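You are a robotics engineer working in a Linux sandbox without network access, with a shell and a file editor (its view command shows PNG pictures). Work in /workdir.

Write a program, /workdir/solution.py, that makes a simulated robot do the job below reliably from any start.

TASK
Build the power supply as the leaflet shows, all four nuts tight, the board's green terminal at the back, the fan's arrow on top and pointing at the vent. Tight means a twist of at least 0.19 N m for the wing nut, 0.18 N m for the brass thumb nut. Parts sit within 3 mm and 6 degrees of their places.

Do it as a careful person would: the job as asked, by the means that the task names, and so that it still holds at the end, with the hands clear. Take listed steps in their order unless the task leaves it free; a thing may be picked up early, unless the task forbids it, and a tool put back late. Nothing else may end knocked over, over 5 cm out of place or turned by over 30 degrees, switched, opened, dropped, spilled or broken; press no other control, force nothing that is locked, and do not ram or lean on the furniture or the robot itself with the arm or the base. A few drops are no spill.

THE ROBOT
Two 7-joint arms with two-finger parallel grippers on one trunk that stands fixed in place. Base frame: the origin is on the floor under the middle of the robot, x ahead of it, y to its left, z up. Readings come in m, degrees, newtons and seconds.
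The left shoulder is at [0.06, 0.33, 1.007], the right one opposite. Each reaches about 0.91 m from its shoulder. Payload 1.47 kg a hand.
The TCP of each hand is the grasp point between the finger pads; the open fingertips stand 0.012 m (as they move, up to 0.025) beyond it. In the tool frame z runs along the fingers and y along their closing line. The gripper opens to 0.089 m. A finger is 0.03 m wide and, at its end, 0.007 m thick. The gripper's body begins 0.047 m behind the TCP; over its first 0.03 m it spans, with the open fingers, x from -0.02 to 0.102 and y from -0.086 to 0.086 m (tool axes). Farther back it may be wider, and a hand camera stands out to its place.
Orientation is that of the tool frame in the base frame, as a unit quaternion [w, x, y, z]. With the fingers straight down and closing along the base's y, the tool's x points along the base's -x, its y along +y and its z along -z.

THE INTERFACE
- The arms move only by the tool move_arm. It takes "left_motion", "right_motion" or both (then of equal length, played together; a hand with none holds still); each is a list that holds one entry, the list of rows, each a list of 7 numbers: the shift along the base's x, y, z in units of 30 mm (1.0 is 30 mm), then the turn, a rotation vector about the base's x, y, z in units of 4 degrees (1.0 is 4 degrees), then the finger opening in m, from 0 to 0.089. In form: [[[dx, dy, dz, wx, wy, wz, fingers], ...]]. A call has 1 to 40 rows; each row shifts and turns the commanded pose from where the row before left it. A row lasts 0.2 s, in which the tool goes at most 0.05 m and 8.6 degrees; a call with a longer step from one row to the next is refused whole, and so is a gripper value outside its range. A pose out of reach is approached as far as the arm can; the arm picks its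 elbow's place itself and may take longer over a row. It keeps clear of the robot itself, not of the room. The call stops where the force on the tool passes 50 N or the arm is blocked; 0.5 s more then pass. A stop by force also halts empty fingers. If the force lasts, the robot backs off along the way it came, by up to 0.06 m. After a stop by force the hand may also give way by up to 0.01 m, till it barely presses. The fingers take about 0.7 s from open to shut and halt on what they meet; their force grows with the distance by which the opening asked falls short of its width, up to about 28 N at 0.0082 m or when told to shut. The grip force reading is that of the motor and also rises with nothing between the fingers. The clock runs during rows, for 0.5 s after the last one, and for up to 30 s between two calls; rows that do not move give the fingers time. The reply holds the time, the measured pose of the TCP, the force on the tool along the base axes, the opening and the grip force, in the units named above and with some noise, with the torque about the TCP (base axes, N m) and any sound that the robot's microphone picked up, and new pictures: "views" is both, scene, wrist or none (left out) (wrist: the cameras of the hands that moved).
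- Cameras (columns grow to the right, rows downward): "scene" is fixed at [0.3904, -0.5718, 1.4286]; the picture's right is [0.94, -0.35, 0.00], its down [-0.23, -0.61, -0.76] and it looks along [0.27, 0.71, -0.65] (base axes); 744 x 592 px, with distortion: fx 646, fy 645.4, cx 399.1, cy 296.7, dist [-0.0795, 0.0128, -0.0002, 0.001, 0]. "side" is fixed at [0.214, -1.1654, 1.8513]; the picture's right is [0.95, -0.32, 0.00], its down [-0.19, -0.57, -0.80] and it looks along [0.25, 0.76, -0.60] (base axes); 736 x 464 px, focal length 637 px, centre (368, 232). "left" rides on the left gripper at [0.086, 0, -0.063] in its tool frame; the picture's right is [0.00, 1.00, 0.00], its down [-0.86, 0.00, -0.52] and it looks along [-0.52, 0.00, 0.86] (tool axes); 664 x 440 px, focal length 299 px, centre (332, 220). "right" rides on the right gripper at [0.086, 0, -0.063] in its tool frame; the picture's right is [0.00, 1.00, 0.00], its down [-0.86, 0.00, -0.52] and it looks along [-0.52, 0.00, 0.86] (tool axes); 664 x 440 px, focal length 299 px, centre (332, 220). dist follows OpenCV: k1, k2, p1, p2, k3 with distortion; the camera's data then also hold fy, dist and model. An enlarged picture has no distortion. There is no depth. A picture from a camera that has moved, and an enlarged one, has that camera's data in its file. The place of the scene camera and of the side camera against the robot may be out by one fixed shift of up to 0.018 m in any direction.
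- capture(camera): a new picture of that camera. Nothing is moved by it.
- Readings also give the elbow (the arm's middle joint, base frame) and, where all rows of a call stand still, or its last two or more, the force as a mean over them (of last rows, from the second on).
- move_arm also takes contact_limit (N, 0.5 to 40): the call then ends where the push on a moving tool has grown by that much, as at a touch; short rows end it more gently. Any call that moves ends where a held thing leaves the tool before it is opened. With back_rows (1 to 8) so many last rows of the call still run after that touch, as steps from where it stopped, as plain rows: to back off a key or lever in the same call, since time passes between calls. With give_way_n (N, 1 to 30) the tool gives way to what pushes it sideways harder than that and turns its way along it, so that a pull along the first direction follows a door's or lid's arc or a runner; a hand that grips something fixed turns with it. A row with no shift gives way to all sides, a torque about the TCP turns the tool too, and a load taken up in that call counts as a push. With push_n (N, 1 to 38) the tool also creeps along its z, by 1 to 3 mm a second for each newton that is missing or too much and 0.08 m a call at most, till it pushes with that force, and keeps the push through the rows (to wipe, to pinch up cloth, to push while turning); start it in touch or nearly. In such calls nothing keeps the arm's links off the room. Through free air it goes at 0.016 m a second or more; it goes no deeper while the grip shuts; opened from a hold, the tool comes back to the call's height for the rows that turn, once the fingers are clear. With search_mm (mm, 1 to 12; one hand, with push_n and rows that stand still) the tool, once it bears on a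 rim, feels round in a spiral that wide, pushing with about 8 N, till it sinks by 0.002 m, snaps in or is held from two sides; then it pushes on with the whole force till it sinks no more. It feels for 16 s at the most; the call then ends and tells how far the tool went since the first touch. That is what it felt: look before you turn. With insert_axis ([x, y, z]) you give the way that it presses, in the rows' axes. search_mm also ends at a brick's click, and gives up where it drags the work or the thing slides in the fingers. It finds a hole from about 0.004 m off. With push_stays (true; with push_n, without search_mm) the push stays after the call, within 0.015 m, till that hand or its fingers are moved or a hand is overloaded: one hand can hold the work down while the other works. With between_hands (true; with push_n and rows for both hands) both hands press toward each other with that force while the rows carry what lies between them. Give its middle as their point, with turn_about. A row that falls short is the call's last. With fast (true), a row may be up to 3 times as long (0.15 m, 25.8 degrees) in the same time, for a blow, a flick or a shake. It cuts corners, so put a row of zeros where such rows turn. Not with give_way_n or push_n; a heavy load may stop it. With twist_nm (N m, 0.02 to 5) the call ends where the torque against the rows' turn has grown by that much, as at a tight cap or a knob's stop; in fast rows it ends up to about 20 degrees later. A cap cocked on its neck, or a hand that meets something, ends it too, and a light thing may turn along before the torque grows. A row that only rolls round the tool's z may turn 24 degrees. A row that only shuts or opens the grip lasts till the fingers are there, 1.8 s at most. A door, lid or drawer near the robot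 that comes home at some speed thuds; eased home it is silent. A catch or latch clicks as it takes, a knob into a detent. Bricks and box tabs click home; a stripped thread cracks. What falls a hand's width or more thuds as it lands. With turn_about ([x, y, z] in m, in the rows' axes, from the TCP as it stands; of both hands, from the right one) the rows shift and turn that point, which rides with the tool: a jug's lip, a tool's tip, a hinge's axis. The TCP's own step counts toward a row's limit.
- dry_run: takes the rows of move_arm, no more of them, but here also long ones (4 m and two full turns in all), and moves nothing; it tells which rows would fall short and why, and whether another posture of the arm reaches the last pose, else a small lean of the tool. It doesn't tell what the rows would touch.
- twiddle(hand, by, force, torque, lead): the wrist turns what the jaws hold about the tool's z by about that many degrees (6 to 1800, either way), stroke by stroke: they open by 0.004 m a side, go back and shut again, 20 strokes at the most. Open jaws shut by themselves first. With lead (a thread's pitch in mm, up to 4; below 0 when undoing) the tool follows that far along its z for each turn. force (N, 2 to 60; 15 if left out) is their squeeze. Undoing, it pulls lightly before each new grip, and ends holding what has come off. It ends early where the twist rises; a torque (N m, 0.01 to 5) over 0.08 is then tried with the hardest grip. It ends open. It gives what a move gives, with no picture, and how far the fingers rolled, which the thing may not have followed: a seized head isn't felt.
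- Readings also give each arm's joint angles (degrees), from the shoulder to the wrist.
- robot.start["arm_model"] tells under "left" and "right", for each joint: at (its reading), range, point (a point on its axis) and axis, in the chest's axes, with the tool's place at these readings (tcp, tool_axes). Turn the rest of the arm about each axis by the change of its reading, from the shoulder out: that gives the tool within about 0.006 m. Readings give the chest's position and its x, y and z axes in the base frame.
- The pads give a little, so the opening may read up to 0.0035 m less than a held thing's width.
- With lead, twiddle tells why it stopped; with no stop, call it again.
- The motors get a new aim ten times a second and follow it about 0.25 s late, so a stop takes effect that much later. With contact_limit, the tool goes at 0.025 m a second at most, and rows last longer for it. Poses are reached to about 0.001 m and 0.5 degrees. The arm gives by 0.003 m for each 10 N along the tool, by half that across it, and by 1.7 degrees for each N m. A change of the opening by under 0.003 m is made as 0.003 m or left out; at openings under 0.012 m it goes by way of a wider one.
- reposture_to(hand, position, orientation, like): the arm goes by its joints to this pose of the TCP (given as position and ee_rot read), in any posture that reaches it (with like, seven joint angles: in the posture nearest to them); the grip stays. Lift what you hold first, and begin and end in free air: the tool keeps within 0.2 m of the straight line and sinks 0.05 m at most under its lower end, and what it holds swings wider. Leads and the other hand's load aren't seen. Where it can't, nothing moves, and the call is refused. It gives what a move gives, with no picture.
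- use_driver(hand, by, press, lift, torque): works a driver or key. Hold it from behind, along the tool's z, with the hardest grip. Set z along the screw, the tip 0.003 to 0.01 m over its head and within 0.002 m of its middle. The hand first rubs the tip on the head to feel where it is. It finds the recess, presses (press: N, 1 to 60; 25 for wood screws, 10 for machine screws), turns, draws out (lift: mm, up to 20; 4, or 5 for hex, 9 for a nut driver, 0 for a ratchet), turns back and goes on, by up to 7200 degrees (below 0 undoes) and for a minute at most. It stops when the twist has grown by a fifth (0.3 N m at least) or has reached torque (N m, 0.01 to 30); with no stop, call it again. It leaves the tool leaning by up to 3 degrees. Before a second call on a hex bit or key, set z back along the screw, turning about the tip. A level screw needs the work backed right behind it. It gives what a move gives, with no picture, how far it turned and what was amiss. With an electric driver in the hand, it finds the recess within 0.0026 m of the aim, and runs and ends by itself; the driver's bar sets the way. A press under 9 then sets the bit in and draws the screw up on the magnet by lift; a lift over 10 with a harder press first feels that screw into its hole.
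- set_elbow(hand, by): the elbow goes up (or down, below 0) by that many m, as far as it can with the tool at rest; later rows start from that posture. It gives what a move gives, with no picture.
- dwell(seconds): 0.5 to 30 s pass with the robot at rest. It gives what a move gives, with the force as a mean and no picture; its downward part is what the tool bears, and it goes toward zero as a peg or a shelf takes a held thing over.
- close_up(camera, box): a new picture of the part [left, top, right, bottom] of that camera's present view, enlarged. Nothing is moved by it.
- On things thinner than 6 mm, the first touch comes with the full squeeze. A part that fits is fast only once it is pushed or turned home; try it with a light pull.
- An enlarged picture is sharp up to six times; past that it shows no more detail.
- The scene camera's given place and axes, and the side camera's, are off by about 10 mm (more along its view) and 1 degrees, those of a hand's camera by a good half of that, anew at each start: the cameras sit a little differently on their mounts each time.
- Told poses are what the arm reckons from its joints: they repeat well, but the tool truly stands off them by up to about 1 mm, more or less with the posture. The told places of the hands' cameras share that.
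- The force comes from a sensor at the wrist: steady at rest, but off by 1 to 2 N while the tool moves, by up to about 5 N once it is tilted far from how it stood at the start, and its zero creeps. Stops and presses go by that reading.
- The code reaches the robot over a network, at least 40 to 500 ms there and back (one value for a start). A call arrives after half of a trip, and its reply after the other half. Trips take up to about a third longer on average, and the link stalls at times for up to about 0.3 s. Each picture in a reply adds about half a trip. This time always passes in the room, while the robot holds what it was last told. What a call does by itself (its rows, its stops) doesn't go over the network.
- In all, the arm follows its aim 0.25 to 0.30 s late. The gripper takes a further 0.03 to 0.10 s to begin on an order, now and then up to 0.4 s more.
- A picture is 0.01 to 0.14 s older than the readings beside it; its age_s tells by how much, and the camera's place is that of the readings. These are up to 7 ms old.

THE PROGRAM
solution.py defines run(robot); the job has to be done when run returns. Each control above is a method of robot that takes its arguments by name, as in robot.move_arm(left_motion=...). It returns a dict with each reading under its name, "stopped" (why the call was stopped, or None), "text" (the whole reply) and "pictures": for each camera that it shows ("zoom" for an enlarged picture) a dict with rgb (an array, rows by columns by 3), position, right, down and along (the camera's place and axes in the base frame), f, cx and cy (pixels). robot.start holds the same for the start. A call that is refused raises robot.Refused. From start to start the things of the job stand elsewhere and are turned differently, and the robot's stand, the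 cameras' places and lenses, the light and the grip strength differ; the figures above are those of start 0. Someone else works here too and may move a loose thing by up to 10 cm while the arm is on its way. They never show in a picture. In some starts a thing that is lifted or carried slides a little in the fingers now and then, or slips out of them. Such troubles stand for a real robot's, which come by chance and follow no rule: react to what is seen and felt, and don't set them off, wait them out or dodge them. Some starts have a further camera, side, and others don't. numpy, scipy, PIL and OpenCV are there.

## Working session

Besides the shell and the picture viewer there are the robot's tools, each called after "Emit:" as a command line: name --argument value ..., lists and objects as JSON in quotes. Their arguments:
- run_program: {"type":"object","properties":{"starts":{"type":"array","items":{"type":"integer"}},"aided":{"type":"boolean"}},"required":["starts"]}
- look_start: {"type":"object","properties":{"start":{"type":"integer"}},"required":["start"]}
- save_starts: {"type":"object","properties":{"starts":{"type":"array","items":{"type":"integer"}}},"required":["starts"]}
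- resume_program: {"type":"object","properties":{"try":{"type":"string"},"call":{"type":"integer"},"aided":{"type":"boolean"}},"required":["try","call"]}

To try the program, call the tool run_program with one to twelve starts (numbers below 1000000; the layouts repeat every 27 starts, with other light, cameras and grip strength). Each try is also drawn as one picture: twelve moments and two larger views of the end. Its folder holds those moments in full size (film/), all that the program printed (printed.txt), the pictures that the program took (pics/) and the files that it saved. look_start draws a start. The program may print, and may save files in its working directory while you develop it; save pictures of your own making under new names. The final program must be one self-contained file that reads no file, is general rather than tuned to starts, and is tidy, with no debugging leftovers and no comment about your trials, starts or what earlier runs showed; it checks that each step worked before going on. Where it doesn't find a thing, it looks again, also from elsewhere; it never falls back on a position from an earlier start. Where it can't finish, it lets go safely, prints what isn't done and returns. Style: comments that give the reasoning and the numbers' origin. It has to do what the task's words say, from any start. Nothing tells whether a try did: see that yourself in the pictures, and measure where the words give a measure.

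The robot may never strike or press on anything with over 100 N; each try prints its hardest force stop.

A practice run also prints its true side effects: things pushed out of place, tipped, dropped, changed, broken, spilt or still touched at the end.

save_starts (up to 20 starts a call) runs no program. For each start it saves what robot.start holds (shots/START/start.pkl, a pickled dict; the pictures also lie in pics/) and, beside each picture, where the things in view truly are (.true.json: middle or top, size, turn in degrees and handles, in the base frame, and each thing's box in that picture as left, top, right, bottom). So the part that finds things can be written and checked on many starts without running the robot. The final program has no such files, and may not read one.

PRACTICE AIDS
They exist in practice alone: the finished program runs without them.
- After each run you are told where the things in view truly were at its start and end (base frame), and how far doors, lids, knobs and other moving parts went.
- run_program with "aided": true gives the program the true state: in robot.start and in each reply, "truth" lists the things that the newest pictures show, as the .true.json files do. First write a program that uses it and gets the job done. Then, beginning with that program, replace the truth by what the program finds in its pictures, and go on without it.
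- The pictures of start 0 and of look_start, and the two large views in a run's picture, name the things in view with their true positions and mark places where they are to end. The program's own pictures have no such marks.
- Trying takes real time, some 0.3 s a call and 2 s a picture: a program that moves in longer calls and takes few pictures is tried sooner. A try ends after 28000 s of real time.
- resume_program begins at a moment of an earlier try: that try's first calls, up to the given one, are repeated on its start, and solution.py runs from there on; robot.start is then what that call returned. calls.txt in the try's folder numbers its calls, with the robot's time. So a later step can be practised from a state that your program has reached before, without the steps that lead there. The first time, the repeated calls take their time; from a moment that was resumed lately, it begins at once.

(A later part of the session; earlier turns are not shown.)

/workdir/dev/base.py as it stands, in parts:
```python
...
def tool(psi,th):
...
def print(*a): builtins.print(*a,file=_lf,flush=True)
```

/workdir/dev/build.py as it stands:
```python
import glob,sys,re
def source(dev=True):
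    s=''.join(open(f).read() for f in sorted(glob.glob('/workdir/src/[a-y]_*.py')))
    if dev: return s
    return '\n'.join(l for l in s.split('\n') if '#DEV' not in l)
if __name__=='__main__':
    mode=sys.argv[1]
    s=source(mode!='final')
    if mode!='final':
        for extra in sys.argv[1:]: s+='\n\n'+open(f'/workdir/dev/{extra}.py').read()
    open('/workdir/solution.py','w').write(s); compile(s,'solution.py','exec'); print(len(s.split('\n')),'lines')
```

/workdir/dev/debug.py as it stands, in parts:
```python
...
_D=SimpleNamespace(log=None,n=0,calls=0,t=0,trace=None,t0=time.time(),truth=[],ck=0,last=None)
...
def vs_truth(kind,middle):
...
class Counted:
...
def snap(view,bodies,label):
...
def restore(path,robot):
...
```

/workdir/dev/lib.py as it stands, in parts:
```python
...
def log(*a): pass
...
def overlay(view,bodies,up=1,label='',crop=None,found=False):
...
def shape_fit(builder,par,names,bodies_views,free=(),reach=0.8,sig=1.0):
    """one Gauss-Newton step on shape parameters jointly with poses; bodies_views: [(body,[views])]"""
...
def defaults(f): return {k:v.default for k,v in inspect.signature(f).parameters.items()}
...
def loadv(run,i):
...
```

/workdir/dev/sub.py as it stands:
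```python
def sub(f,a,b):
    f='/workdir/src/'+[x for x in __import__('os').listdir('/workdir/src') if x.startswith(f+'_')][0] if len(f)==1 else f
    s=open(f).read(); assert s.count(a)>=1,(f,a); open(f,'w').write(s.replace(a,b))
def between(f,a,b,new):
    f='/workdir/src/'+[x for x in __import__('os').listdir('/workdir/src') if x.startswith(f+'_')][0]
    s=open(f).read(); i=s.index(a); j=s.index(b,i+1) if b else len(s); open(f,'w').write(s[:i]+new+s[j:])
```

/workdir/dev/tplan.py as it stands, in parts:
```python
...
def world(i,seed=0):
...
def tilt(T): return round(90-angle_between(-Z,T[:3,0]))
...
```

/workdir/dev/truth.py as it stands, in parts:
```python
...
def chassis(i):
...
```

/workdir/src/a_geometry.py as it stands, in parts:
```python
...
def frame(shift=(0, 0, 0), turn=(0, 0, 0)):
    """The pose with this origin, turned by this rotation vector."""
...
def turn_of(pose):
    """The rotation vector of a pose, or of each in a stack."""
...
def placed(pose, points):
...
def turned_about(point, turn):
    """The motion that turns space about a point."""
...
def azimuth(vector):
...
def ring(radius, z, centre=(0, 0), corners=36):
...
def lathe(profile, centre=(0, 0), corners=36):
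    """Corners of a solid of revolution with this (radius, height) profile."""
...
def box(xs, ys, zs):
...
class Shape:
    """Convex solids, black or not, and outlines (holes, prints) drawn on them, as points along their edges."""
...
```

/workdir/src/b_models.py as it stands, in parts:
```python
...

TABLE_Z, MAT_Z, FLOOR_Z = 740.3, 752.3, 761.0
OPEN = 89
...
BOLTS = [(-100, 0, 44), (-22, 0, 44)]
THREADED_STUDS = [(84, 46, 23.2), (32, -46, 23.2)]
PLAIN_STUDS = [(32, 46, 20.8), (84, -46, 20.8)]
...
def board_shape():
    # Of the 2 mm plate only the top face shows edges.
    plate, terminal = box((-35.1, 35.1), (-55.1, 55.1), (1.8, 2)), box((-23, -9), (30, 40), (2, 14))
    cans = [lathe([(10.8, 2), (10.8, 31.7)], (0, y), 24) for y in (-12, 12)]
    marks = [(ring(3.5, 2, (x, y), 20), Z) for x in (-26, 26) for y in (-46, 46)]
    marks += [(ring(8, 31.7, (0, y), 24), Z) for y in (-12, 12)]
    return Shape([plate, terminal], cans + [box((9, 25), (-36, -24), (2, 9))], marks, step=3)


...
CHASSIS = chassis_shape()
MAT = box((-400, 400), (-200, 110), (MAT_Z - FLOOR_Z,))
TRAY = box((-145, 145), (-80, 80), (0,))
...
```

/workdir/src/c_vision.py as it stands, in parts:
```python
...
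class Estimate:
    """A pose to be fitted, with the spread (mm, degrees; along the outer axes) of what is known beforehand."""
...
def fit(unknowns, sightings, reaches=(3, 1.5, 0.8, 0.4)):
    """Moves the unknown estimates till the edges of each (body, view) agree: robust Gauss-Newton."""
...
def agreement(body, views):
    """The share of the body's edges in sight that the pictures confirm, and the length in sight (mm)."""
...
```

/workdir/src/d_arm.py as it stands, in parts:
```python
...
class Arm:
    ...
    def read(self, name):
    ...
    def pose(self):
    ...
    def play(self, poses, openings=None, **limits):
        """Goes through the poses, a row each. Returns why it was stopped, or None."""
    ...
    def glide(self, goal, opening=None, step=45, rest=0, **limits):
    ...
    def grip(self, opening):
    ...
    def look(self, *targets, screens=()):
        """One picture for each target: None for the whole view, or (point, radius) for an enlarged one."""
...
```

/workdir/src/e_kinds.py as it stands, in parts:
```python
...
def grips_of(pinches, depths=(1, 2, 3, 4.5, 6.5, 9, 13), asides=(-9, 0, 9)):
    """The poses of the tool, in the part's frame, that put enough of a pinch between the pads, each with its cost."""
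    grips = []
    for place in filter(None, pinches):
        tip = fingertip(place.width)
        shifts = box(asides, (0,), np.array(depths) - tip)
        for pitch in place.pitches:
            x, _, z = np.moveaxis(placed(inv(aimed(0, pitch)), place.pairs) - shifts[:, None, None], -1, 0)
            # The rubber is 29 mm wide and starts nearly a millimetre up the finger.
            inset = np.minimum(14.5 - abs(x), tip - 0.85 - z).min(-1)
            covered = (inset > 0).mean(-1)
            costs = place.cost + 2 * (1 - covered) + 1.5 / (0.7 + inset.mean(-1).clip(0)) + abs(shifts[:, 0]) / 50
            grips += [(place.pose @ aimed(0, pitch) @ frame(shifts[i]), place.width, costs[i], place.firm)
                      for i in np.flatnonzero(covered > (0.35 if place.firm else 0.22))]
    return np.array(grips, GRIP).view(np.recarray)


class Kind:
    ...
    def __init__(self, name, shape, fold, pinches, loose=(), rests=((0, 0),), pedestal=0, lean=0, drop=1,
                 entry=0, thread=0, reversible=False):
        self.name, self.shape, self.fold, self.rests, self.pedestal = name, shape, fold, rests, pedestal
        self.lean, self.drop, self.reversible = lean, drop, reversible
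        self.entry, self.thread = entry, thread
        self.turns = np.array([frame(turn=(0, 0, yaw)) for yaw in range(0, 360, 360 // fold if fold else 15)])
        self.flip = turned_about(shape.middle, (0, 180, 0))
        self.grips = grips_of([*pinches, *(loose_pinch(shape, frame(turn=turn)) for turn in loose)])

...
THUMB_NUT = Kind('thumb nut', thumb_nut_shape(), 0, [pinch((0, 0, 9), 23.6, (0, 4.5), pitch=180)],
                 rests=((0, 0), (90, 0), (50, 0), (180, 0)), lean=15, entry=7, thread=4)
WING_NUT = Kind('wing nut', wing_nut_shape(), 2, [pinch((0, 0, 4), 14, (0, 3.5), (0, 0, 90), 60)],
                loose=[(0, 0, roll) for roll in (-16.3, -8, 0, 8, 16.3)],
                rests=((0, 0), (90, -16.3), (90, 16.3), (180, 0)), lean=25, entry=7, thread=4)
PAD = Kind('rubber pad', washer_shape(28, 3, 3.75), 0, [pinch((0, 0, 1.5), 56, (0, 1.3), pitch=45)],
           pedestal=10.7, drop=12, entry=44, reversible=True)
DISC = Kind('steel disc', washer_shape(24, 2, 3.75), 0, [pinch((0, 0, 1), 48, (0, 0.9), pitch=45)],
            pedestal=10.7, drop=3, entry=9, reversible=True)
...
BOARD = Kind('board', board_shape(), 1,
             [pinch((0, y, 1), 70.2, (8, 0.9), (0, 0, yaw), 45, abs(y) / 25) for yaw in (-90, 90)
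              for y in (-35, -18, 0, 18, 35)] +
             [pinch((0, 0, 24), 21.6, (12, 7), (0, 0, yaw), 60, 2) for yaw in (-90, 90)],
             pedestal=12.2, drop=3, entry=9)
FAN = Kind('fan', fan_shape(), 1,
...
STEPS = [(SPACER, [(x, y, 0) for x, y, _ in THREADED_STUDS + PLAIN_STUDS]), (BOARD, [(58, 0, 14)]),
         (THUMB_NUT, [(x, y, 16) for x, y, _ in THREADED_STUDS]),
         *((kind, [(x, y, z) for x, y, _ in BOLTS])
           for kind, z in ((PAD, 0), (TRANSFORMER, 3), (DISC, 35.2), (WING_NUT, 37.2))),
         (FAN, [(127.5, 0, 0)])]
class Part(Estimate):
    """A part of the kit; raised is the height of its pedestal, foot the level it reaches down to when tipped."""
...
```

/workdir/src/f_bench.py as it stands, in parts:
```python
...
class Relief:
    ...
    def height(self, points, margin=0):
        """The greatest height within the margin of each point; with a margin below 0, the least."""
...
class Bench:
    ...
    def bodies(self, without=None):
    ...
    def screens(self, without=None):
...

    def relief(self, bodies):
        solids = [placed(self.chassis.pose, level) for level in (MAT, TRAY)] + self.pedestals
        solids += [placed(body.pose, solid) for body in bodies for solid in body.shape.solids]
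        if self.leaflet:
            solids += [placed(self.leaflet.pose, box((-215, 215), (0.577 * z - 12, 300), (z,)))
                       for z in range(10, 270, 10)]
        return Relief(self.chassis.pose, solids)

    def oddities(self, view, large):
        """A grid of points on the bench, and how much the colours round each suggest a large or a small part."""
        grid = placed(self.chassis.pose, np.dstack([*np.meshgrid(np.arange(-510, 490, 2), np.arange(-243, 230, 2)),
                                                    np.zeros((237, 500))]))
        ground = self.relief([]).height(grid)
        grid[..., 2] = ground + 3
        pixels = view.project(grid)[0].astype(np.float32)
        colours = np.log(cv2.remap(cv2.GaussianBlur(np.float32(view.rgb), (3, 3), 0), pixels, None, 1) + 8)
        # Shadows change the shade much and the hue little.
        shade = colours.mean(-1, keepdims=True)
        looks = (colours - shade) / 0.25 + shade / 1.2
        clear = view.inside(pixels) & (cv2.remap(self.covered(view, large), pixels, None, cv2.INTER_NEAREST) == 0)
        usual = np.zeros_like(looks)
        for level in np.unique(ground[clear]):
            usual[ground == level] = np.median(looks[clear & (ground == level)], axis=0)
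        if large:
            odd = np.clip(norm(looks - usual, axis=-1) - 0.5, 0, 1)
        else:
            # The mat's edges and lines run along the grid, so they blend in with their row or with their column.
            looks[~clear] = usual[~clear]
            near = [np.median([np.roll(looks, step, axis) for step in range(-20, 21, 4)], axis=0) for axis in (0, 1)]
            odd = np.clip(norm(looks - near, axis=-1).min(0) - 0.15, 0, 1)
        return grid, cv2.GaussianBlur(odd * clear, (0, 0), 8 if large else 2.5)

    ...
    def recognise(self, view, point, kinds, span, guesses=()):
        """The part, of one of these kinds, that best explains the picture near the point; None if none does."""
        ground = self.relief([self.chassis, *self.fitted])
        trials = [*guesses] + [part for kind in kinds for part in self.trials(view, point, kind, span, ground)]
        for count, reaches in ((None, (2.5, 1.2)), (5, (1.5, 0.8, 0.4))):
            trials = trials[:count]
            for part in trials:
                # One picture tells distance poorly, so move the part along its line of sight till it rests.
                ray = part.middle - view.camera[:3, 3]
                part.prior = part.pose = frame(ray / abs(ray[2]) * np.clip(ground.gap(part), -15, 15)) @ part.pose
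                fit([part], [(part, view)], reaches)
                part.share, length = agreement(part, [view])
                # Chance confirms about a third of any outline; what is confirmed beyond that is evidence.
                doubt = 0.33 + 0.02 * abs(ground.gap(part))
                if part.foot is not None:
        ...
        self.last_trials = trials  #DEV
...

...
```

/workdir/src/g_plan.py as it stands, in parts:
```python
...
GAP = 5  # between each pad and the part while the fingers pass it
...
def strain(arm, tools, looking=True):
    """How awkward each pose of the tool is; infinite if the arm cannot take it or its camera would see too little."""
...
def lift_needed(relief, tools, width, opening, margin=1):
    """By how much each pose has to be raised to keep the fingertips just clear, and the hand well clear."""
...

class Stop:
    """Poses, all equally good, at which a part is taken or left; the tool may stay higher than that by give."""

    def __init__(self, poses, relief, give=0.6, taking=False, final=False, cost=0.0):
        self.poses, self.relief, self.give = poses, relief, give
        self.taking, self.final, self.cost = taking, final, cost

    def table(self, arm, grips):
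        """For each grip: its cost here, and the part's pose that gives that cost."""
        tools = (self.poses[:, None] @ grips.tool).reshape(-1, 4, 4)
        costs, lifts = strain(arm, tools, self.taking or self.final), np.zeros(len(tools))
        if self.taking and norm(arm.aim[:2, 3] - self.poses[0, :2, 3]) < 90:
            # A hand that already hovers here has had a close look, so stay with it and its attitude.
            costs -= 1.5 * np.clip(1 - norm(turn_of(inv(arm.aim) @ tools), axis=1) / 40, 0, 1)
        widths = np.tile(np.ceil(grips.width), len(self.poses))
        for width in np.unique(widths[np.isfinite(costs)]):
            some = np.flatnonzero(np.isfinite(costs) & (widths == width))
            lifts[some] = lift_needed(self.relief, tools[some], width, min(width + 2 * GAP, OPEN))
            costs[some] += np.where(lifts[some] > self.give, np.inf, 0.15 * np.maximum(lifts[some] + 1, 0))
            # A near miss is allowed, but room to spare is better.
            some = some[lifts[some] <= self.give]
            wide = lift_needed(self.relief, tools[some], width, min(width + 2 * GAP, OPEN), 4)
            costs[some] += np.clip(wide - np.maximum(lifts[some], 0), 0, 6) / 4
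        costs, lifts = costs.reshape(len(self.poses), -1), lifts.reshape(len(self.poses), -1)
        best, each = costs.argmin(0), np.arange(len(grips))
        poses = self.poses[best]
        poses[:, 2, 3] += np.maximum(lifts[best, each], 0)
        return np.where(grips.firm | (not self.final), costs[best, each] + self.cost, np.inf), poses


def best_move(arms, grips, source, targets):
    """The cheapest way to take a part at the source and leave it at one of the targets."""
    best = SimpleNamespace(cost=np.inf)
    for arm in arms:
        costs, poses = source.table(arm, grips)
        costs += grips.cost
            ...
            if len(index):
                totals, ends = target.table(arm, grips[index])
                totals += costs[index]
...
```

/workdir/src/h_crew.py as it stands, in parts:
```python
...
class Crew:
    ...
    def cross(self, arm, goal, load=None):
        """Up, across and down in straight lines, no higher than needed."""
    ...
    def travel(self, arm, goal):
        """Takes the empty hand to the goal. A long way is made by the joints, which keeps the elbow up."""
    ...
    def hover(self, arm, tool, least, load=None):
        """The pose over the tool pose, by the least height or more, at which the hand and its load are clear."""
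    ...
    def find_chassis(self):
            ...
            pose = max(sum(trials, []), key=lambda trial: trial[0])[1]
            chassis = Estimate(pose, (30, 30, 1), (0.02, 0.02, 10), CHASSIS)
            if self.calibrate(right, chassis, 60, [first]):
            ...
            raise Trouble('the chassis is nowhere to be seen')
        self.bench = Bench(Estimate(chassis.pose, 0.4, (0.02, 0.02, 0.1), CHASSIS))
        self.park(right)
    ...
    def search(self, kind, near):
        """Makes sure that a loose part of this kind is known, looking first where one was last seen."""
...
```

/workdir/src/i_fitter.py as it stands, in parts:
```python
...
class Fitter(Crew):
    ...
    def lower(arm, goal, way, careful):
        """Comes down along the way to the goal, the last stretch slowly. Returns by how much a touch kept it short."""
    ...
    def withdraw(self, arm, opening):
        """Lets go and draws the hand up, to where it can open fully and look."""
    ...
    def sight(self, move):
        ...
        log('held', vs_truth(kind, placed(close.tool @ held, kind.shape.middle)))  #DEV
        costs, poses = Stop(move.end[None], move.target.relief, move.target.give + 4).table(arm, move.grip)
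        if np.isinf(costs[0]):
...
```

View /tmp/m.png

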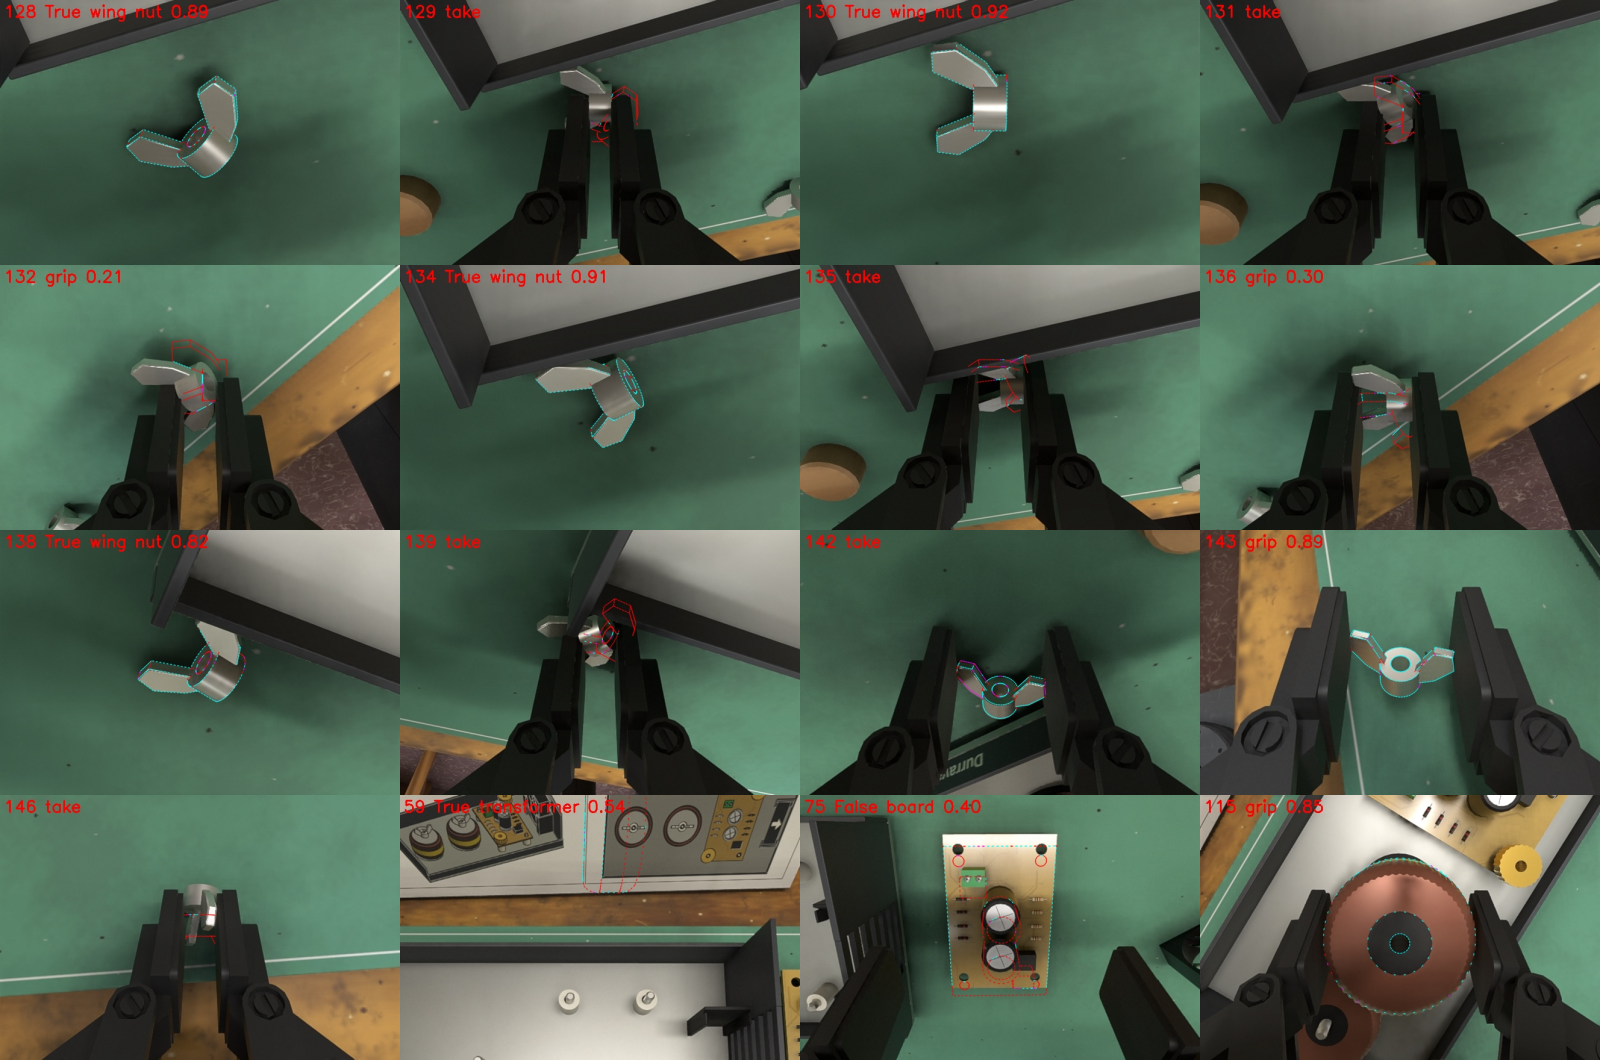

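```bash
cd /workdir && cat > /tmp/r.py <<'E'
import sys; sys.path.insert(0,'/workdir/dev')
from lib import *
import re
seen={}
for run in ('014_start0','014_start2','014_start8'):
    for f in sorted(glob.glob(f'/workdir/runs/{run}/dbg/*.pkl'))[:170]:
        for t in pickle.load(open(f,'rb'))['truth']:
            if t.get('tilt',0)==0: seen.setdefault(t['name'],{}).setdefault((tuple(t['size']),tuple(t['foot_top_z'])),[]).append(1)
for n,d in seen.items(): print(n,[(k[0],) for k in list(d)[:1]],[(k[1],len(v)) for k,v in d.items() if len(v)>12])
print(t.keys())
E
python /tmp/r.py
```

```text
rubber pad [((0.056, 0.056, 0.003),)] [((0.763, 0.766), 605), ((0.76, 0.763), 341)]
ring transformer [((0.06, 0.06, 0.032),)] [((0.752, 0.784), 329), ((0.763, 0.795), 277)]
steel clamp disc [((0.048, 0.048, 0.002),)] [((0.763, 0.765), 802), ((0.795, 0.797), 150)]
nylon spacer [((0.014, 0.014, 0.014),)] [((0.752, 0.766), 540), ((0.76, 0.774), 1168), ((0.74, 0.754), 50)]
rectifier board [((0.07, 0.11, 0.032),)] [((0.764, 0.796), 239), ((0.774, 0.806), 235)]
brass thumb nut [((0.024, 0.024, 0.014),)] [((0.752, 0.766), 431), ((0.782, 0.796), 412), ((0.74, 0.754), 108)]
wing nut [((0.036, 0.014, 0.018),)] [((0.752, 0.77), 27), ((0.803, 0.821), 34)]
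cooling fan [((0.02, 0.06, 0.06),)] [((0.752, 0.812), 316)]
dict_keys(['name', 'centre', 'size', 'yaw', 'tilt', 'foot_top_z'])
```

```bash
cd /workdir && cat > /tmp/r.py <<'E'
import sys; sys.path.insert(0,'/workdir/dev')
from lib import *
import re
def cs(xi=142,xo=145,yi=77,yo=80,left=26,vent=63.3,front=12.6,back=26.3,guide=35.4,bolt=44,ts=23.2,ps=20.8,gx=114,gi=31,go=34.9,lip=117,ly=24,r=3,rt=1.9):
    walls = [box((-xo, -xi), (-78, 78), (0, left)), box((xi, xo), (-77, 77), (0, vent)),
             box((-xo, xo), (-yo, -yi), (0, front)), box((-xo, xo), (yi, yo), (0, back))]
    for side in (-1, 1):
        cheek = [box((gx, 143), (side * go, side * inner), (z,)) for inner, z in ((gi, 0), (gi, guide-3.9), (gi+2, guide))]
        lp = [box((gx, inner), (side * go, side * ly), (z,)) for inner, z in ((lip, 0), (lip, guide-3.9), (lip-2, guide))]
        walls += [np.vstack(cheek), np.vstack(lp)]
    S=[(x,y,bolt) for x,y,_ in BOLTS]+[(x,y,ts) for x,y,_ in THREADED_STUDS]+[(x,y,ps) for x,y,_ in PLAIN_STUDS]
    return Shape([lathe([(r, 0), (r, top - 1.4), (rt, top)], (x, y), 16) for x, y, top in S], walls, step=3)
def bs(w=35.1,l=55.1,tx0=-23,tx1=-9,ty0=27,ty1=37,tz=14,cr=10.8,ch=31.7,cy=12,hr=3.5,top=8,bx0=9,bx1=25,by0=-36,by1=-24,bz=9):
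    plate, terminal = box((-w, w), (-l, l), (1.8, 2)), box((tx0, tx1), (ty0, ty1), (2, tz))
    cans = [lathe([(cr, 2), (cr, ch)], (0, y), 24) for y in (-cy, cy)]
    marks = [(ring(hr, 2, (x, y), 20), Z) for x in (-26, 26) for y in (-46, 46)]
    marks += [(ring(top, ch, (0, y), 24), Z) for y in (-cy, cy)]
    return Shape([plate, terminal], cans + [box((bx0, bx1), (by0, by1), (2, bz))], marks, step=3)
BV=[]
for run in ('014_start0','014_start2','014_start8'):
    L=open(f'/workdir/runs/{run}/log.txt').read().split('\n'); ids=[]; stop=False
    for l in L:
        if 'seated board' in l: stop=True
        if ' sight ' in l and not stop or ('leaflet' in l): ids.append(int(re.search(r' p(\d+)',l).group(1)))
        if re.search(r'(True|seated) board \(?0\.[7-9]',l):
            v,e=loadv(run,int(re.search(r' p(\d+)',l).group(1))); BV.append((Estimate(e['bodies'][0][1],(3,3,.5),(.5,.5,2),BOARD.shape),[v]))
    bv=[]; C=pickle.load(open(f'/workdir/runs/{run}/dbg/{ids[1]:03d}.pkl','rb'))['bodies'][0][1]
    for i in ids+[1]:
        v,e=loadv(run,i); bv.append((Estimate(C,1,.2,CHASSIS),[v]))
    par=defaults(cs)
    for reach in (2,1.2,.8,.6): o=shape_fit(cs,par,list(par),bv,reach=reach)
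    print(len(bv),o,'z',np.mean([b.pose[2,3] for b,_ in bv]),C[2,3])
par=defaults(bs)
for reach in (2.5,2,1.2,.8,.6): o=shape_fit(bs,par,list(par),BV,reach=reach)
print(len(BV),o)
cv2.imwrite('/tmp/m.png',np.hstack([overlay(v[0],[b],2,crop=1.1) for b,v in BV[:4]]))
E
python /tmp/r.py
```

```text
7 xi=142.17 xo=143.42 yi=77.11 yo=80.53 left=23.72? vent=64.69 front=12.35 back=24.80 guide=35.52 bolt=43.63? ts=22.82? ps=20.11 gx=114.15 gi=31.06 go=34.52 lip=117.10 ly=24.38 r=2.92 rt=1.88 z 760.6747821426341 761.2057055560805
7 xi=142.32 xo=145.49 yi=77.11 yo=80.03 left=21.84? vent=62.98 front=13.22 back=26.95 guide=35.76 bolt=43.96? ts=23.31 ps=20.76 gx=114.19 gi=30.94 go=34.84 lip=117.26 ly=24.30 r=2.93 rt=1.89 z 759.8833913900917 760.3598903111665
7 xi=142.49 xo=144.89 yi=77.25 yo=80.25 left=25.90? vent=63.68 front=13.06 back=26.48 guide=35.61? bolt=44.16 ts=23.60 ps=21.30 gx=114.42 gi=30.94 go=34.83 lip=117.26 ly=24.15 r=2.95 rt=1.89 z 760.6205918409214 760.9053236149598
10 w=35.11 l=55.15 tx0=-23.00 tx1=-9.06 ty0=25.02 ty1=35.04 tz=13.90 cr=10.77 ch=31.45 cy=11.98 hr=3.49 top=8.01 bx0=9.09 bx1=24.99 by0=-35.95 by1=-24.12 bz=9.07
```

View /tmp/m.png

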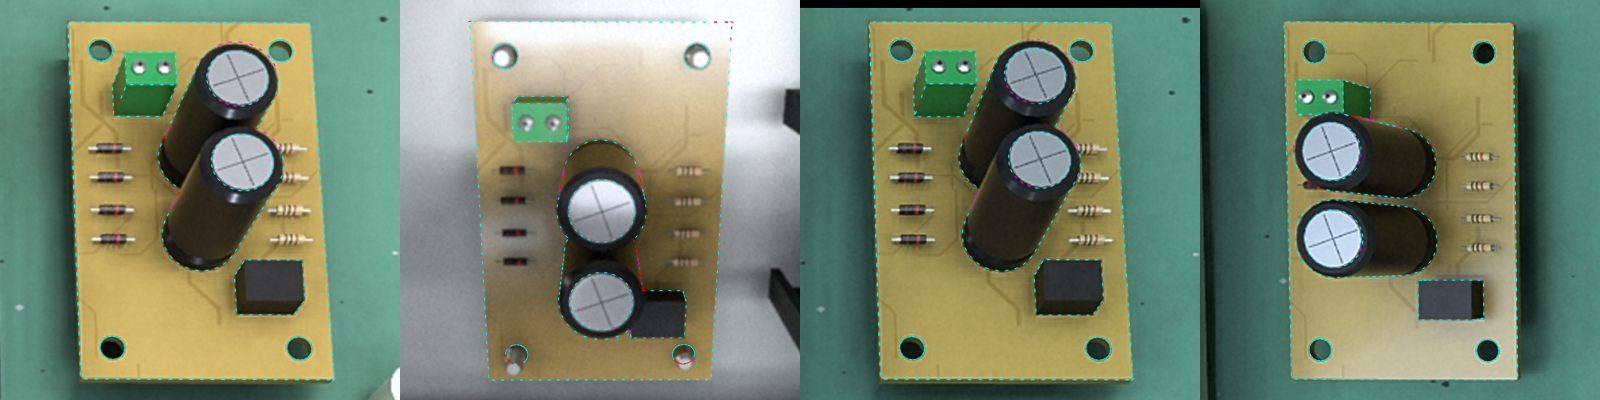

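```bash
cd /workdir && python - <<'E'
import sys; sys.path.insert(0,'dev')
from sub import *
sub('b',"740.3, 752.3, 761.0","740, 752, 760")
sub('b',"box((-23, -9), (30, 40), (2, 14))","box((-23, -9), (25, 35), (2, 14))")
sub('b',"31.7","31.5")
sub('e',"pedestal=10.7","pedestal=11"); sub('e',"pedestal=12.2","pedestal=12"); sub('e',"thread=4","thread=6")
sub('e',"(DISC, 35.2), (WING_NUT, 37.2)","(DISC, 35), (WING_NUT, 37)")
sub('e',"""            covered = (inset > 0).mean(-1)
""","""            covered = (inset > (0 if place.firm else 0.9)).mean(-1)
""")
sub('h',"Estimate(pose, (30, 30, 1), (0.02, 0.02, 10), CHASSIS)","Estimate(pose, (30, 30, 0.2), (0.02, 0.02, 10), CHASSIS)")
sub('h',"Estimate(chassis.pose, 0.4, (0.02, 0.02, 0.1), CHASSIS)","Estimate(chassis.pose, (0.4, 0.4, 0.1), (0.02, 0.02, 0.1), CHASSIS)")
sub('f','''    def relief(self, bodies):
        solids = [placed(self.chassis.pose, level) for level in (MAT, TRAY)] + self.pedestals
''','''    def relief(self, bodies, pedestals=True):
        solids = [placed(self.chassis.pose, level) for level in (MAT, TRAY)] + self.pedestals * pedestals
''')
sub('f',"ground = self.relief([]).height(grid)","ground = self.relief([], pedestals=False).height(grid)")
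sub('f',"ground = self.relief([self.chassis, *self.fitted])","ground = self.relief([self.chassis, *self.fitted], pedestals=False)")
between('g',"class Stop:","def best_move",'''class Stop:
    """Poses, all equally good, at which a part is taken or left; the tool may stay higher than that by give."""

    def __init__(self, poses, relief, give=0.6, taking=False, final=False, cost=0.0):
        self.poses, self.relief, self.give = poses, relief, give
        self.taking, self.final, self.cost = taking, final, cost

    def table(self, arm, grips, gap=GAP):
        """The cost of each pose with each grip, and by how much the tool has to stay higher."""
        tools = (self.poses[:, None] @ grips.tool).reshape(-1, 4, 4)
        costs, lifts = strain(arm, tools, self.taking or self.final), np.zeros(len(tools))
        if self.taking and norm(arm.aim[:2, 3] - self.poses[0, :2, 3]) < 90:
            # A hand that already hovers here has had a close look, so stay with it and its attitude.
            costs -= 1.5 * np.clip(1 - norm(turn_of(inv(arm.aim) @ tools), axis=1) / 40, 0, 1)
        widths = np.tile(np.ceil(grips.width), len(self.poses))
        for width in np.unique(widths[np.isfinite(costs)]):
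            some, opening = np.flatnonzero(np.isfinite(costs) & (widths == width)), min(width + 2 * gap, OPEN)
            lifts[some] = lift_needed(self.relief, tools[some], width, opening)
            costs[some] += np.where(lifts[some] > self.give, np.inf, 0.15 * np.maximum(lifts[some] + 1, 0))
            # A near miss is allowed, but room to spare is better.
            some = some[lifts[some] <= self.give]
            wide = lift_needed(self.relief, tools[some], width, opening, 4)
            costs[some] += np.clip(wide - np.maximum(lifts[some], 0), 0, 6) / 4
        return costs.reshape(len(self.poses), -1), lifts.reshape(len(self.poses), -1).clip(0)

    def best(self, arm, grips):
        """For each grip: its least cost here, and the part's pose that gives that cost."""
        costs, lifts = self.table(arm, grips)
        best, each = costs.argmin(0), np.arange(len(grips))
        poses = self.poses[best]
        poses[:, 2, 3] += lifts[best, each]
        return np.where(grips.firm | (not self.final), costs[best, each] + self.cost, np.inf), poses


''')
sub('g',"source.table(","source.best("); sub('g',"target.table(","target.best(")
sub('i',".table(arm, move.grip)",".best(arm, move.grip)"); sub('dev/tplan.py',"target.table(","target.best(")
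open('src/g_plan.py','a').write('''

def plan_strokes(bench, arms, nut, seat):
    """The arm, the grip and the stretch of turn that suit best for screwing a nut down."""
    kind, best = nut.kind, SimpleNamespace(cost=np.inf)
    grips = kind.grips[kind.grips.firm]
    yaws = azimuth(nut.pose[:, 0]) - np.arange(0, 360, 15)
    stop = Stop(np.array([frame(seat[:3, 3], yaw * Z) for yaw in yaws]), bench.relief(bench.bodies(without=nut)), 0)
    for arm in arms:
        # The twist is read about the TCP, so that is best kept on the nut's axis.
        costs = stop.table(arm, grips, kind.sweep)[0] + grips.cost + norm(grips.tool[:, :2, 3], axis=1) / 8
        # Short strokes take long, but far out the hand can only lean toward the nut from the arm's side.
        for length, tedium in ((180, 0), (90, 2)) if kind.fold else ((240, 0), (180, 0.4), (120, 1.3), (75, 3)):
            means = np.mean([np.roll(costs, -i, axis=0) for i in range(length // 15 + 1)], axis=0) + tedium
            first, i = np.unravel_index(means.argmin(), means.shape)
            if means.min() < best.cost:
                best = SimpleNamespace(cost=means.min(), arm=arm, tool=stop.poses[first] @ grips.tool[i], length=length,
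                                       yaw=yaws[first], width=grips.width[i])
    return best if np.isfinite(best.cost) else None
''')
sub('e',"entry=0, thread=0, reversible=False):","entry=0, thread=0, sweep=0, reversible=False):")
sub('e',"self.entry, self.thread = entry, thread","self.entry, self.thread, self.sweep = entry, thread, sweep")
sub('e',"lean=15, entry=7, thread=6","lean=15, entry=7, thread=6, sweep=4"); sub('e',"lean=25, entry=7, thread=6","lean=25, entry=7, thread=6, sweep=15")
E
cat > /tmp/s.py <<'E'
import sys; sys.path.insert(0,'/workdir/dev')
from tplan import *
for i in map(int,sys.argv[1:]):
    arms,B=world(i); out=f'{i}:'; t0=time.process_time()
    for k,seats in STEPS:
        for s in seats:
            seat=B.chassis.pose@frame(s); part=[p for p in B.loose if p.kind is k][0]
            B.loose.remove(part); part.pose=seat; B.fitted.append(part)
            if k.thread:
                m=plan_strokes(B,arms,part,seat)
                out+=f" | {m.arm.side[0]} c{m.cost:.1f} L{m.length} t{-tilt(m.tool)} {(inv(frame(seat[:3,3],m.yaw*Z))@m.tool)[:3,3].round()}" if m else ' FAIL'
    print(out,f'[{time.process_time()-t0:.0f}s]')
E
python /tmp/s.py $(seq 0 26)
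```

```text
0: | l c5.4 L75 t30 [-2.  0. 31.] | l c1.4 L240 t0 [ 0. -0. 27.] | l c2.4 L180 t0 [ 0.  0. 26.] | l c2.6 L180 t0 [ 0. -0. 26.] [0s]
1: | r c2.2 L240 t0 [ 0.  0. 27.] | r c1.0 L240 t0 [ 0. -0. 27.] | l c5.4 L90 t15 [ 0.  3. 28.] | r c2.6 L180 t0 [ 0. -0. 26.] [0s]
2: | r c2.0 L240 t0 [ 0.  0. 27.] | r c1.0 L240 t0 [ 0.  0. 27.] | l c2.3 L180 t0 [ 0.  0. 26.] | l c2.4 L180 t0 [ 0.  0. 26.] [0s]
3: | l c5.4 L75 t30 [-2.  0. 31.] | l c1.4 L240 t0 [ 0.  0. 27.] | l c2.4 L180 t0 [-0.  0. 26.] | l c2.5 L180 t0 [-0.  0. 26.] [0s]
4: | l c5.4 L75 t30 [-2.  0. 31.] | l c1.4 L240 t0 [ 0.  0. 27.] | l c2.4 L180 t0 [-0.  0. 26.] | l c2.5 L180 t0 [-0. -0. 26.] [0s]
5: | l c5.5 L75 t30 [-2. -0. 31.] | l c1.4 L240 t0 [ 0.  0. 27.] | l c2.4 L180 t0 [ 0. -0. 26.] | l c2.7 L180 t0 [-0. -0. 26.] [0s]
6: | l c2.0 L240 t0 [ 0. -0. 27.] | l c1.3 L240 t0 [ 0.  0. 27.] | l c2.3 L180 t0 [-0.  0. 26.] | l c2.3 L180 t0 [-0. -0. 26.] [0s]
7: | l c1.8 L240 t0 [ 0.  0. 27.] | l c1.3 L240 t0 [-0. -0. 27.] | l c2.3 L180 t0 [-0.  0. 26.] | l c2.3 L180 t0 [-0.  0. 26.] [0s]
8: | r c2.4 L240 t0 [ 0.  0. 27.] | r c1.1 L240 t0 [ 0.  0. 27.] | l c2.4 L180 t0 [ 0.  0. 26.] | l c2.9 L180 t0 [ 0. -0. 26.] [0s]
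9: | r c2.0 L240 t0 [ 0.  0. 27.] | r c1.0 L240 t0 [ 0.  0. 27.] | l c2.3 L180 t0 [ 0.  0. 26.] | l c2.4 L180 t0 [ 0. -0. 26.] [0s]
10: | l c5.2 L75 t15 [ 3.  0. 32.] | r c1.1 L240 t0 [ 0.  0. 27.] | l c2.3 L180 t0 [ 0.  0. 26.] | l c2.3 L180 t0 [ 0.  0. 26.] [0s]
11: | r c1.9 L240 t0 [ 0.  0. 27.] | r c1.0 L240 t0 [ 0.  0. 27.] | l c2.4 L180 t0 [-0.  0. 26.] | l c2.5 L180 t0 [-0.  0. 26.] [0s]
12: | l c1.9 L240 t0 [ 0.  0. 27.] | l c1.3 L240 t0 [ 0.  0. 27.] | l c2.3 L180 t0 [ 0.  0. 26.] | l c2.3 L180 t0 [ 0.  0. 26.] [0s]
13: | l c5.3 L75 t15 [ 3.  0. 32.] | l c1.3 L240 t0 [ 0.  0. 27.] | l c2.3 L180 t0 [ 0. -0. 26.] | l c2.3 L180 t0 [ 0. -0. 26.] [0s]
14: | l c2.5 L240 t0 [ 0.  0. 27.] | l c1.3 L240 t0 [ 0.  0. 27.] | l c2.3 L180 t0 [ 0.  0. 26.] | l c2.3 L180 t0 [ 0.  0. 26.] [0s]
15: | l c1.9 L240 t0 [-0.  0. 27.] | l c1.3 L240 t0 [-0.  0. 27.] | l c2.3 L180 t0 [ 0.  0. 26.] | l c2.3 L180 t0 [ 0.  0. 26.] [0s]
16: | l c1.9 L240 t0 [ 0. -0. 27.] | l c1.3 L240 t0 [ 0.  0. 27.] | l c2.3 L180 t0 [ 0.  0. 26.] | l c2.3 L180 t0 [ 0.  0. 26.] [0s]
17: | l c3.9 L120 t30 [-2.  0. 31.] | l c1.3 L240 t0 [-0.  0. 27.] | l c2.3 L180 t0 [ 0.  0. 26.] | l c2.4 L180 t0 [-0.  0. 26.] [0s]
18: | r c5.6 L75 t15 [ 3. -0. 32.] | r c1.1 L240 t0 [ 0. -0. 27.] | l c5.7 L90 t15 [ 0.  3. 28.] | r c5.5 L90 t15 [ 0.  3. 28.] [0s]
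19: | l c5.3 L75 t30 [-2.  0. 31.] | r c1.3 L240 t0 [ 0.  0. 27.] | l c2.3 L180 t0 [ 0. -0. 26.] | l c2.4 L180 t0 [ 0.  0. 26.] [0s]
20: | r c1.8 L240 t0 [ 0.  0. 27.] | r c1.0 L240 t0 [ 0. -0. 27.] | r c2.3 L180 t0 [ 0.  0. 26.] | r c2.3 L180 t0 [ 0.  0. 26.] [0s]
21: | l c2.5 L240 t0 [ 0.  0. 27.] | l c1.3 L240 t0 [ 0.  0. 27.] | l c2.3 L180 t0 [-0.  0. 26.] | l c2.3 L180 t0 [ 0. -0. 26.] [0s]
22: | l c5.4 L75 t15 [ 3.  0. 32.] | l c1.3 L240 t0 [-0.  0. 27.] | l c2.3 L180 t0 [ 0.  0. 26.] | l c2.3 L180 t0 [ 0.  0. 26.] [0s]
23: | r c1.8 L240 t0 [ 0.  0. 27.] | r c1.0 L240 t0 [ 0. -0. 27.] | l c2.4 L180 t0 [ 0.  0. 26.] | r c2.3 L180 t0 [-0.  0. 26.] [0s]
24: | r c6.1 L75 t30 [-3.  0. 32.] | r c1.4 L240 t0 [-0. -0. 27.] | l c5.6 L90 t15 [ 0.  3. 28.] | l c7.0 L90 t30 [-0. -4. 29.] [0s]
25: | r c1.9 L240 t0 [ 0.  0. 27.] | r c1.0 L240 t0 [ 0.  0. 27.] | l c5.4 L90 t15 [ 0.  3. 28.] | r c2.5 L180 t0 [ 0. -0. 26.] [0s]
26: | r c1.9 L240 t0 [ 0. -0. 27.] | r c1.0 L240 t0 [ 0.  0. 27.] | l c2.5 L180 t0 [ 0. -0. 26.] | r c2.4 L180 t0 [ 0.  0. 26.] [0s]
```

```bash
cd /workdir && cat > dev/x1.py <<'E'
def run(robot):
    f=restore('/workdir/runs/014_start0/ck/287.pkl',Counted(robot)); B=f.bench; B.chassis.pose[2,3]=760
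    try:
      for nut,s in ((B.fitted[-1],(32,-46,16)),(B.fitted[-2],(84,46,16))):
        seat=B.chassis.pose@frame(s); job=plan_strokes(B,f.arms,nut,seat); arm=job.arm; h=6.; axis=seat[:3,3].copy()
        f.travel(arm,f.hover(arm,turned_about(axis,-job.length/2*Z)@job.tool,40))
        close,whole=arm.look((axis+10*Z,30),None,screens=B.screens()); close.slack.spread[:]=(1,1,1,.15,.15,.15)
        fit([close.slack],[(B.chassis,whole)],(2.5,1.5,.8)); n=Part(nut.kind,frame(6*Z)@seat,(1,1,.3),(.5,.5,10)); 
        corr=close.tool@close.slack.pose@inv(close.tool); log('slack says',placed(inv(corr),axis)-axis)
        close.slack.pose=np.eye(4); fit([n],[(n,close)]); log('nut says',n.pose[:3,3]-axis,agreement(n,[close])); snap(close,[n],'nut')
        d=(n.pose[:3,3]-axis)*(1,1,0); axis+=d; job.tool=frame(d)@job.tool
        P=lambda a,h: frame(Z*h)@turned_about(axis,-a*Z)@job.tool
        def T(): return arm.read('torque')[2]+np.cross(arm.pose[:3,3]-axis,arm.read('ft_force'))[2]/1000
        def ang(): return -turn_of(arm.pose@inv(P(job.length/2,0)))[2]+job.length/2
        op=job.width+8; a=job.length/2; arm.glide(P(a,h+20),op,rest=2); f.lower(arm,P(a,h),Z,6); total=0
        step=23 if job.length>200 else 8
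        for k in range(60):
            n_=int(np.ceil(a/step)); arm.play([arm.aim]+[P(x,h) for x in np.linspace(a,0,n_+1)[1:]]+[P(0,h)]*3,[op]*(n_+3)+[0]); F0=arm.read('ft_force'); T0=T()
            st=step if total<1700 else 8
            xs=np.linspace(0,job.length,int(np.ceil(job.length/st))+1)[1:]
            stopped=arm.play([P(x,max(h-x/360,0)) for x in xs],twist_nm=0.12); a=ang(); total+=a; h=max(h-a/360,0)
            log('stroke',total,'w',arm.width,F0,T0,arm.read('ft_force'),T(),(stopped or '')[:200])
            if stopped and total>1500: break
        arm.grip(op); log('open',T(),arm.read('ft_force')); arm.grip(0); log('shut',T(),arm.read('ft_force'))
        out=[]
        for j in range(25):
            a+=3; arm.play([P(a,h)]); out.append(f'{ang():.1f}:{T():.2f}')
            if abs(T())>0.75: break
        log(*out); arm.grip(op); log('open',T()); arm.grip(0); out=[]
        for j in range(8):
            a-=1; arm.play([P(a,h)]); out.append(f'{ang():.1f}:{T():.2f}')
        log(*out); log(arm.reading['text'][:700]); f.withdraw(arm,op); v,=arm.look((axis,30)); snap(v,[],''); log(vs_truth(nut.kind,axis))
    except Exception: log(traceback.format_exc())
    log('cpu',time.process_time(),'real',time.time()-_D.t0)
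E
python dev/build.py debug x1; (nohup sh -c 'sleep 100; top -b -n 3 -d 60 | grep -A6 "PID USER"' > /tmp/top.txt 2>&1 &)
```

```text
1659 lines
```

Emit:
resume_program --try "014_start0" --call 287 --aided true

```text
start 0: the program ran to its end; ended at 842 s after 179 calls; force stops 0; side effects: none; picture: runs/015_start0/film.png
truly, at the start (base frame, m): rubber pad middle [0.574, 0.279, 0.764], turned -88.0 degrees; ring transformer middle [0.741, 0.262, 0.768], turned 4.0 degrees; steel clamp disc middle [0.664, 0.282, 0.764], turned -88.0 degrees; rubber pad middle [0.571, 0.379, 0.764], turned -88.0 degrees; ring transformer middle [0.782, 0.483, 0.765], turned -32.0 degrees; steel clamp disc middle [0.661, 0.382, 0.764], turned -88.0 degrees; nylon spacer middle [0.548, -0.141, 0.759], turned -112.0 degrees; nylon spacer middle [0.676, -0.206, 0.759], turned -12.0 degrees; nylon spacer middle [0.556, -0.186, 0.759], turned 16.0 degrees; nylon spacer middle [0.662, -0.25, 0.759], turned 39.0 degrees; rectifier board middle [0.732, -0.146, 0.78], turned -88.0 degrees; cooling fan middle [0.852, -0.191, 0.777], turned 79.0 degrees; wing nut middle [0.534, 0.21, 0.759], turned -118.0 degrees; wing nut middle [0.593, 0.101, 0.759], turned -81.0 degrees; brass thumb nut middle [0.542, 0.01, 0.759], turned 118.0 degrees; brass thumb nut middle [0.555, -0.058, 0.759], turned -3.0 degrees
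truly, at the end (base frame, m): rubber pad middle [0.574, 0.279, 0.764], turned -88.0 degrees; ring transformer middle [0.741, 0.262, 0.768], turned 4.0 degrees; steel clamp disc middle [0.664, 0.282, 0.764], turned -88.0 degrees; rubber pad middle [0.571, 0.379, 0.764], turned -88.0 degrees; ring transformer middle [0.782, 0.485, 0.764], turned -32.0 degrees; steel clamp disc middle [0.661, 0.382, 0.764], turned -88.0 degrees; nylon spacer middle [0.657, 0.039, 0.767], turned -99.0 degrees; nylon spacer middle [0.749, -0.014, 0.767], turned -109.0 degrees; nylon spacer middle [0.749, 0.038, 0.767], turned 29.0 degrees; nylon spacer middle [0.657, -0.014, 0.767], turned 74.0 degrees; rectifier board middle [0.702, 0.012, 0.79], turned -89.0 degrees; cooling fan middle [0.855, -0.19, 0.776], turned 79.0 degrees; wing nut middle [0.534, 0.21, 0.759], turned -118.0 degrees; wing nut middle [0.593, 0.101, 0.759], turned -81.0 degrees; brass thumb nut middle [0.749, -0.014, 0.785], turned 49.0 degrees; brass thumb nut middle [0.657, 0.038, 0.783], turned 0.0 degrees
```

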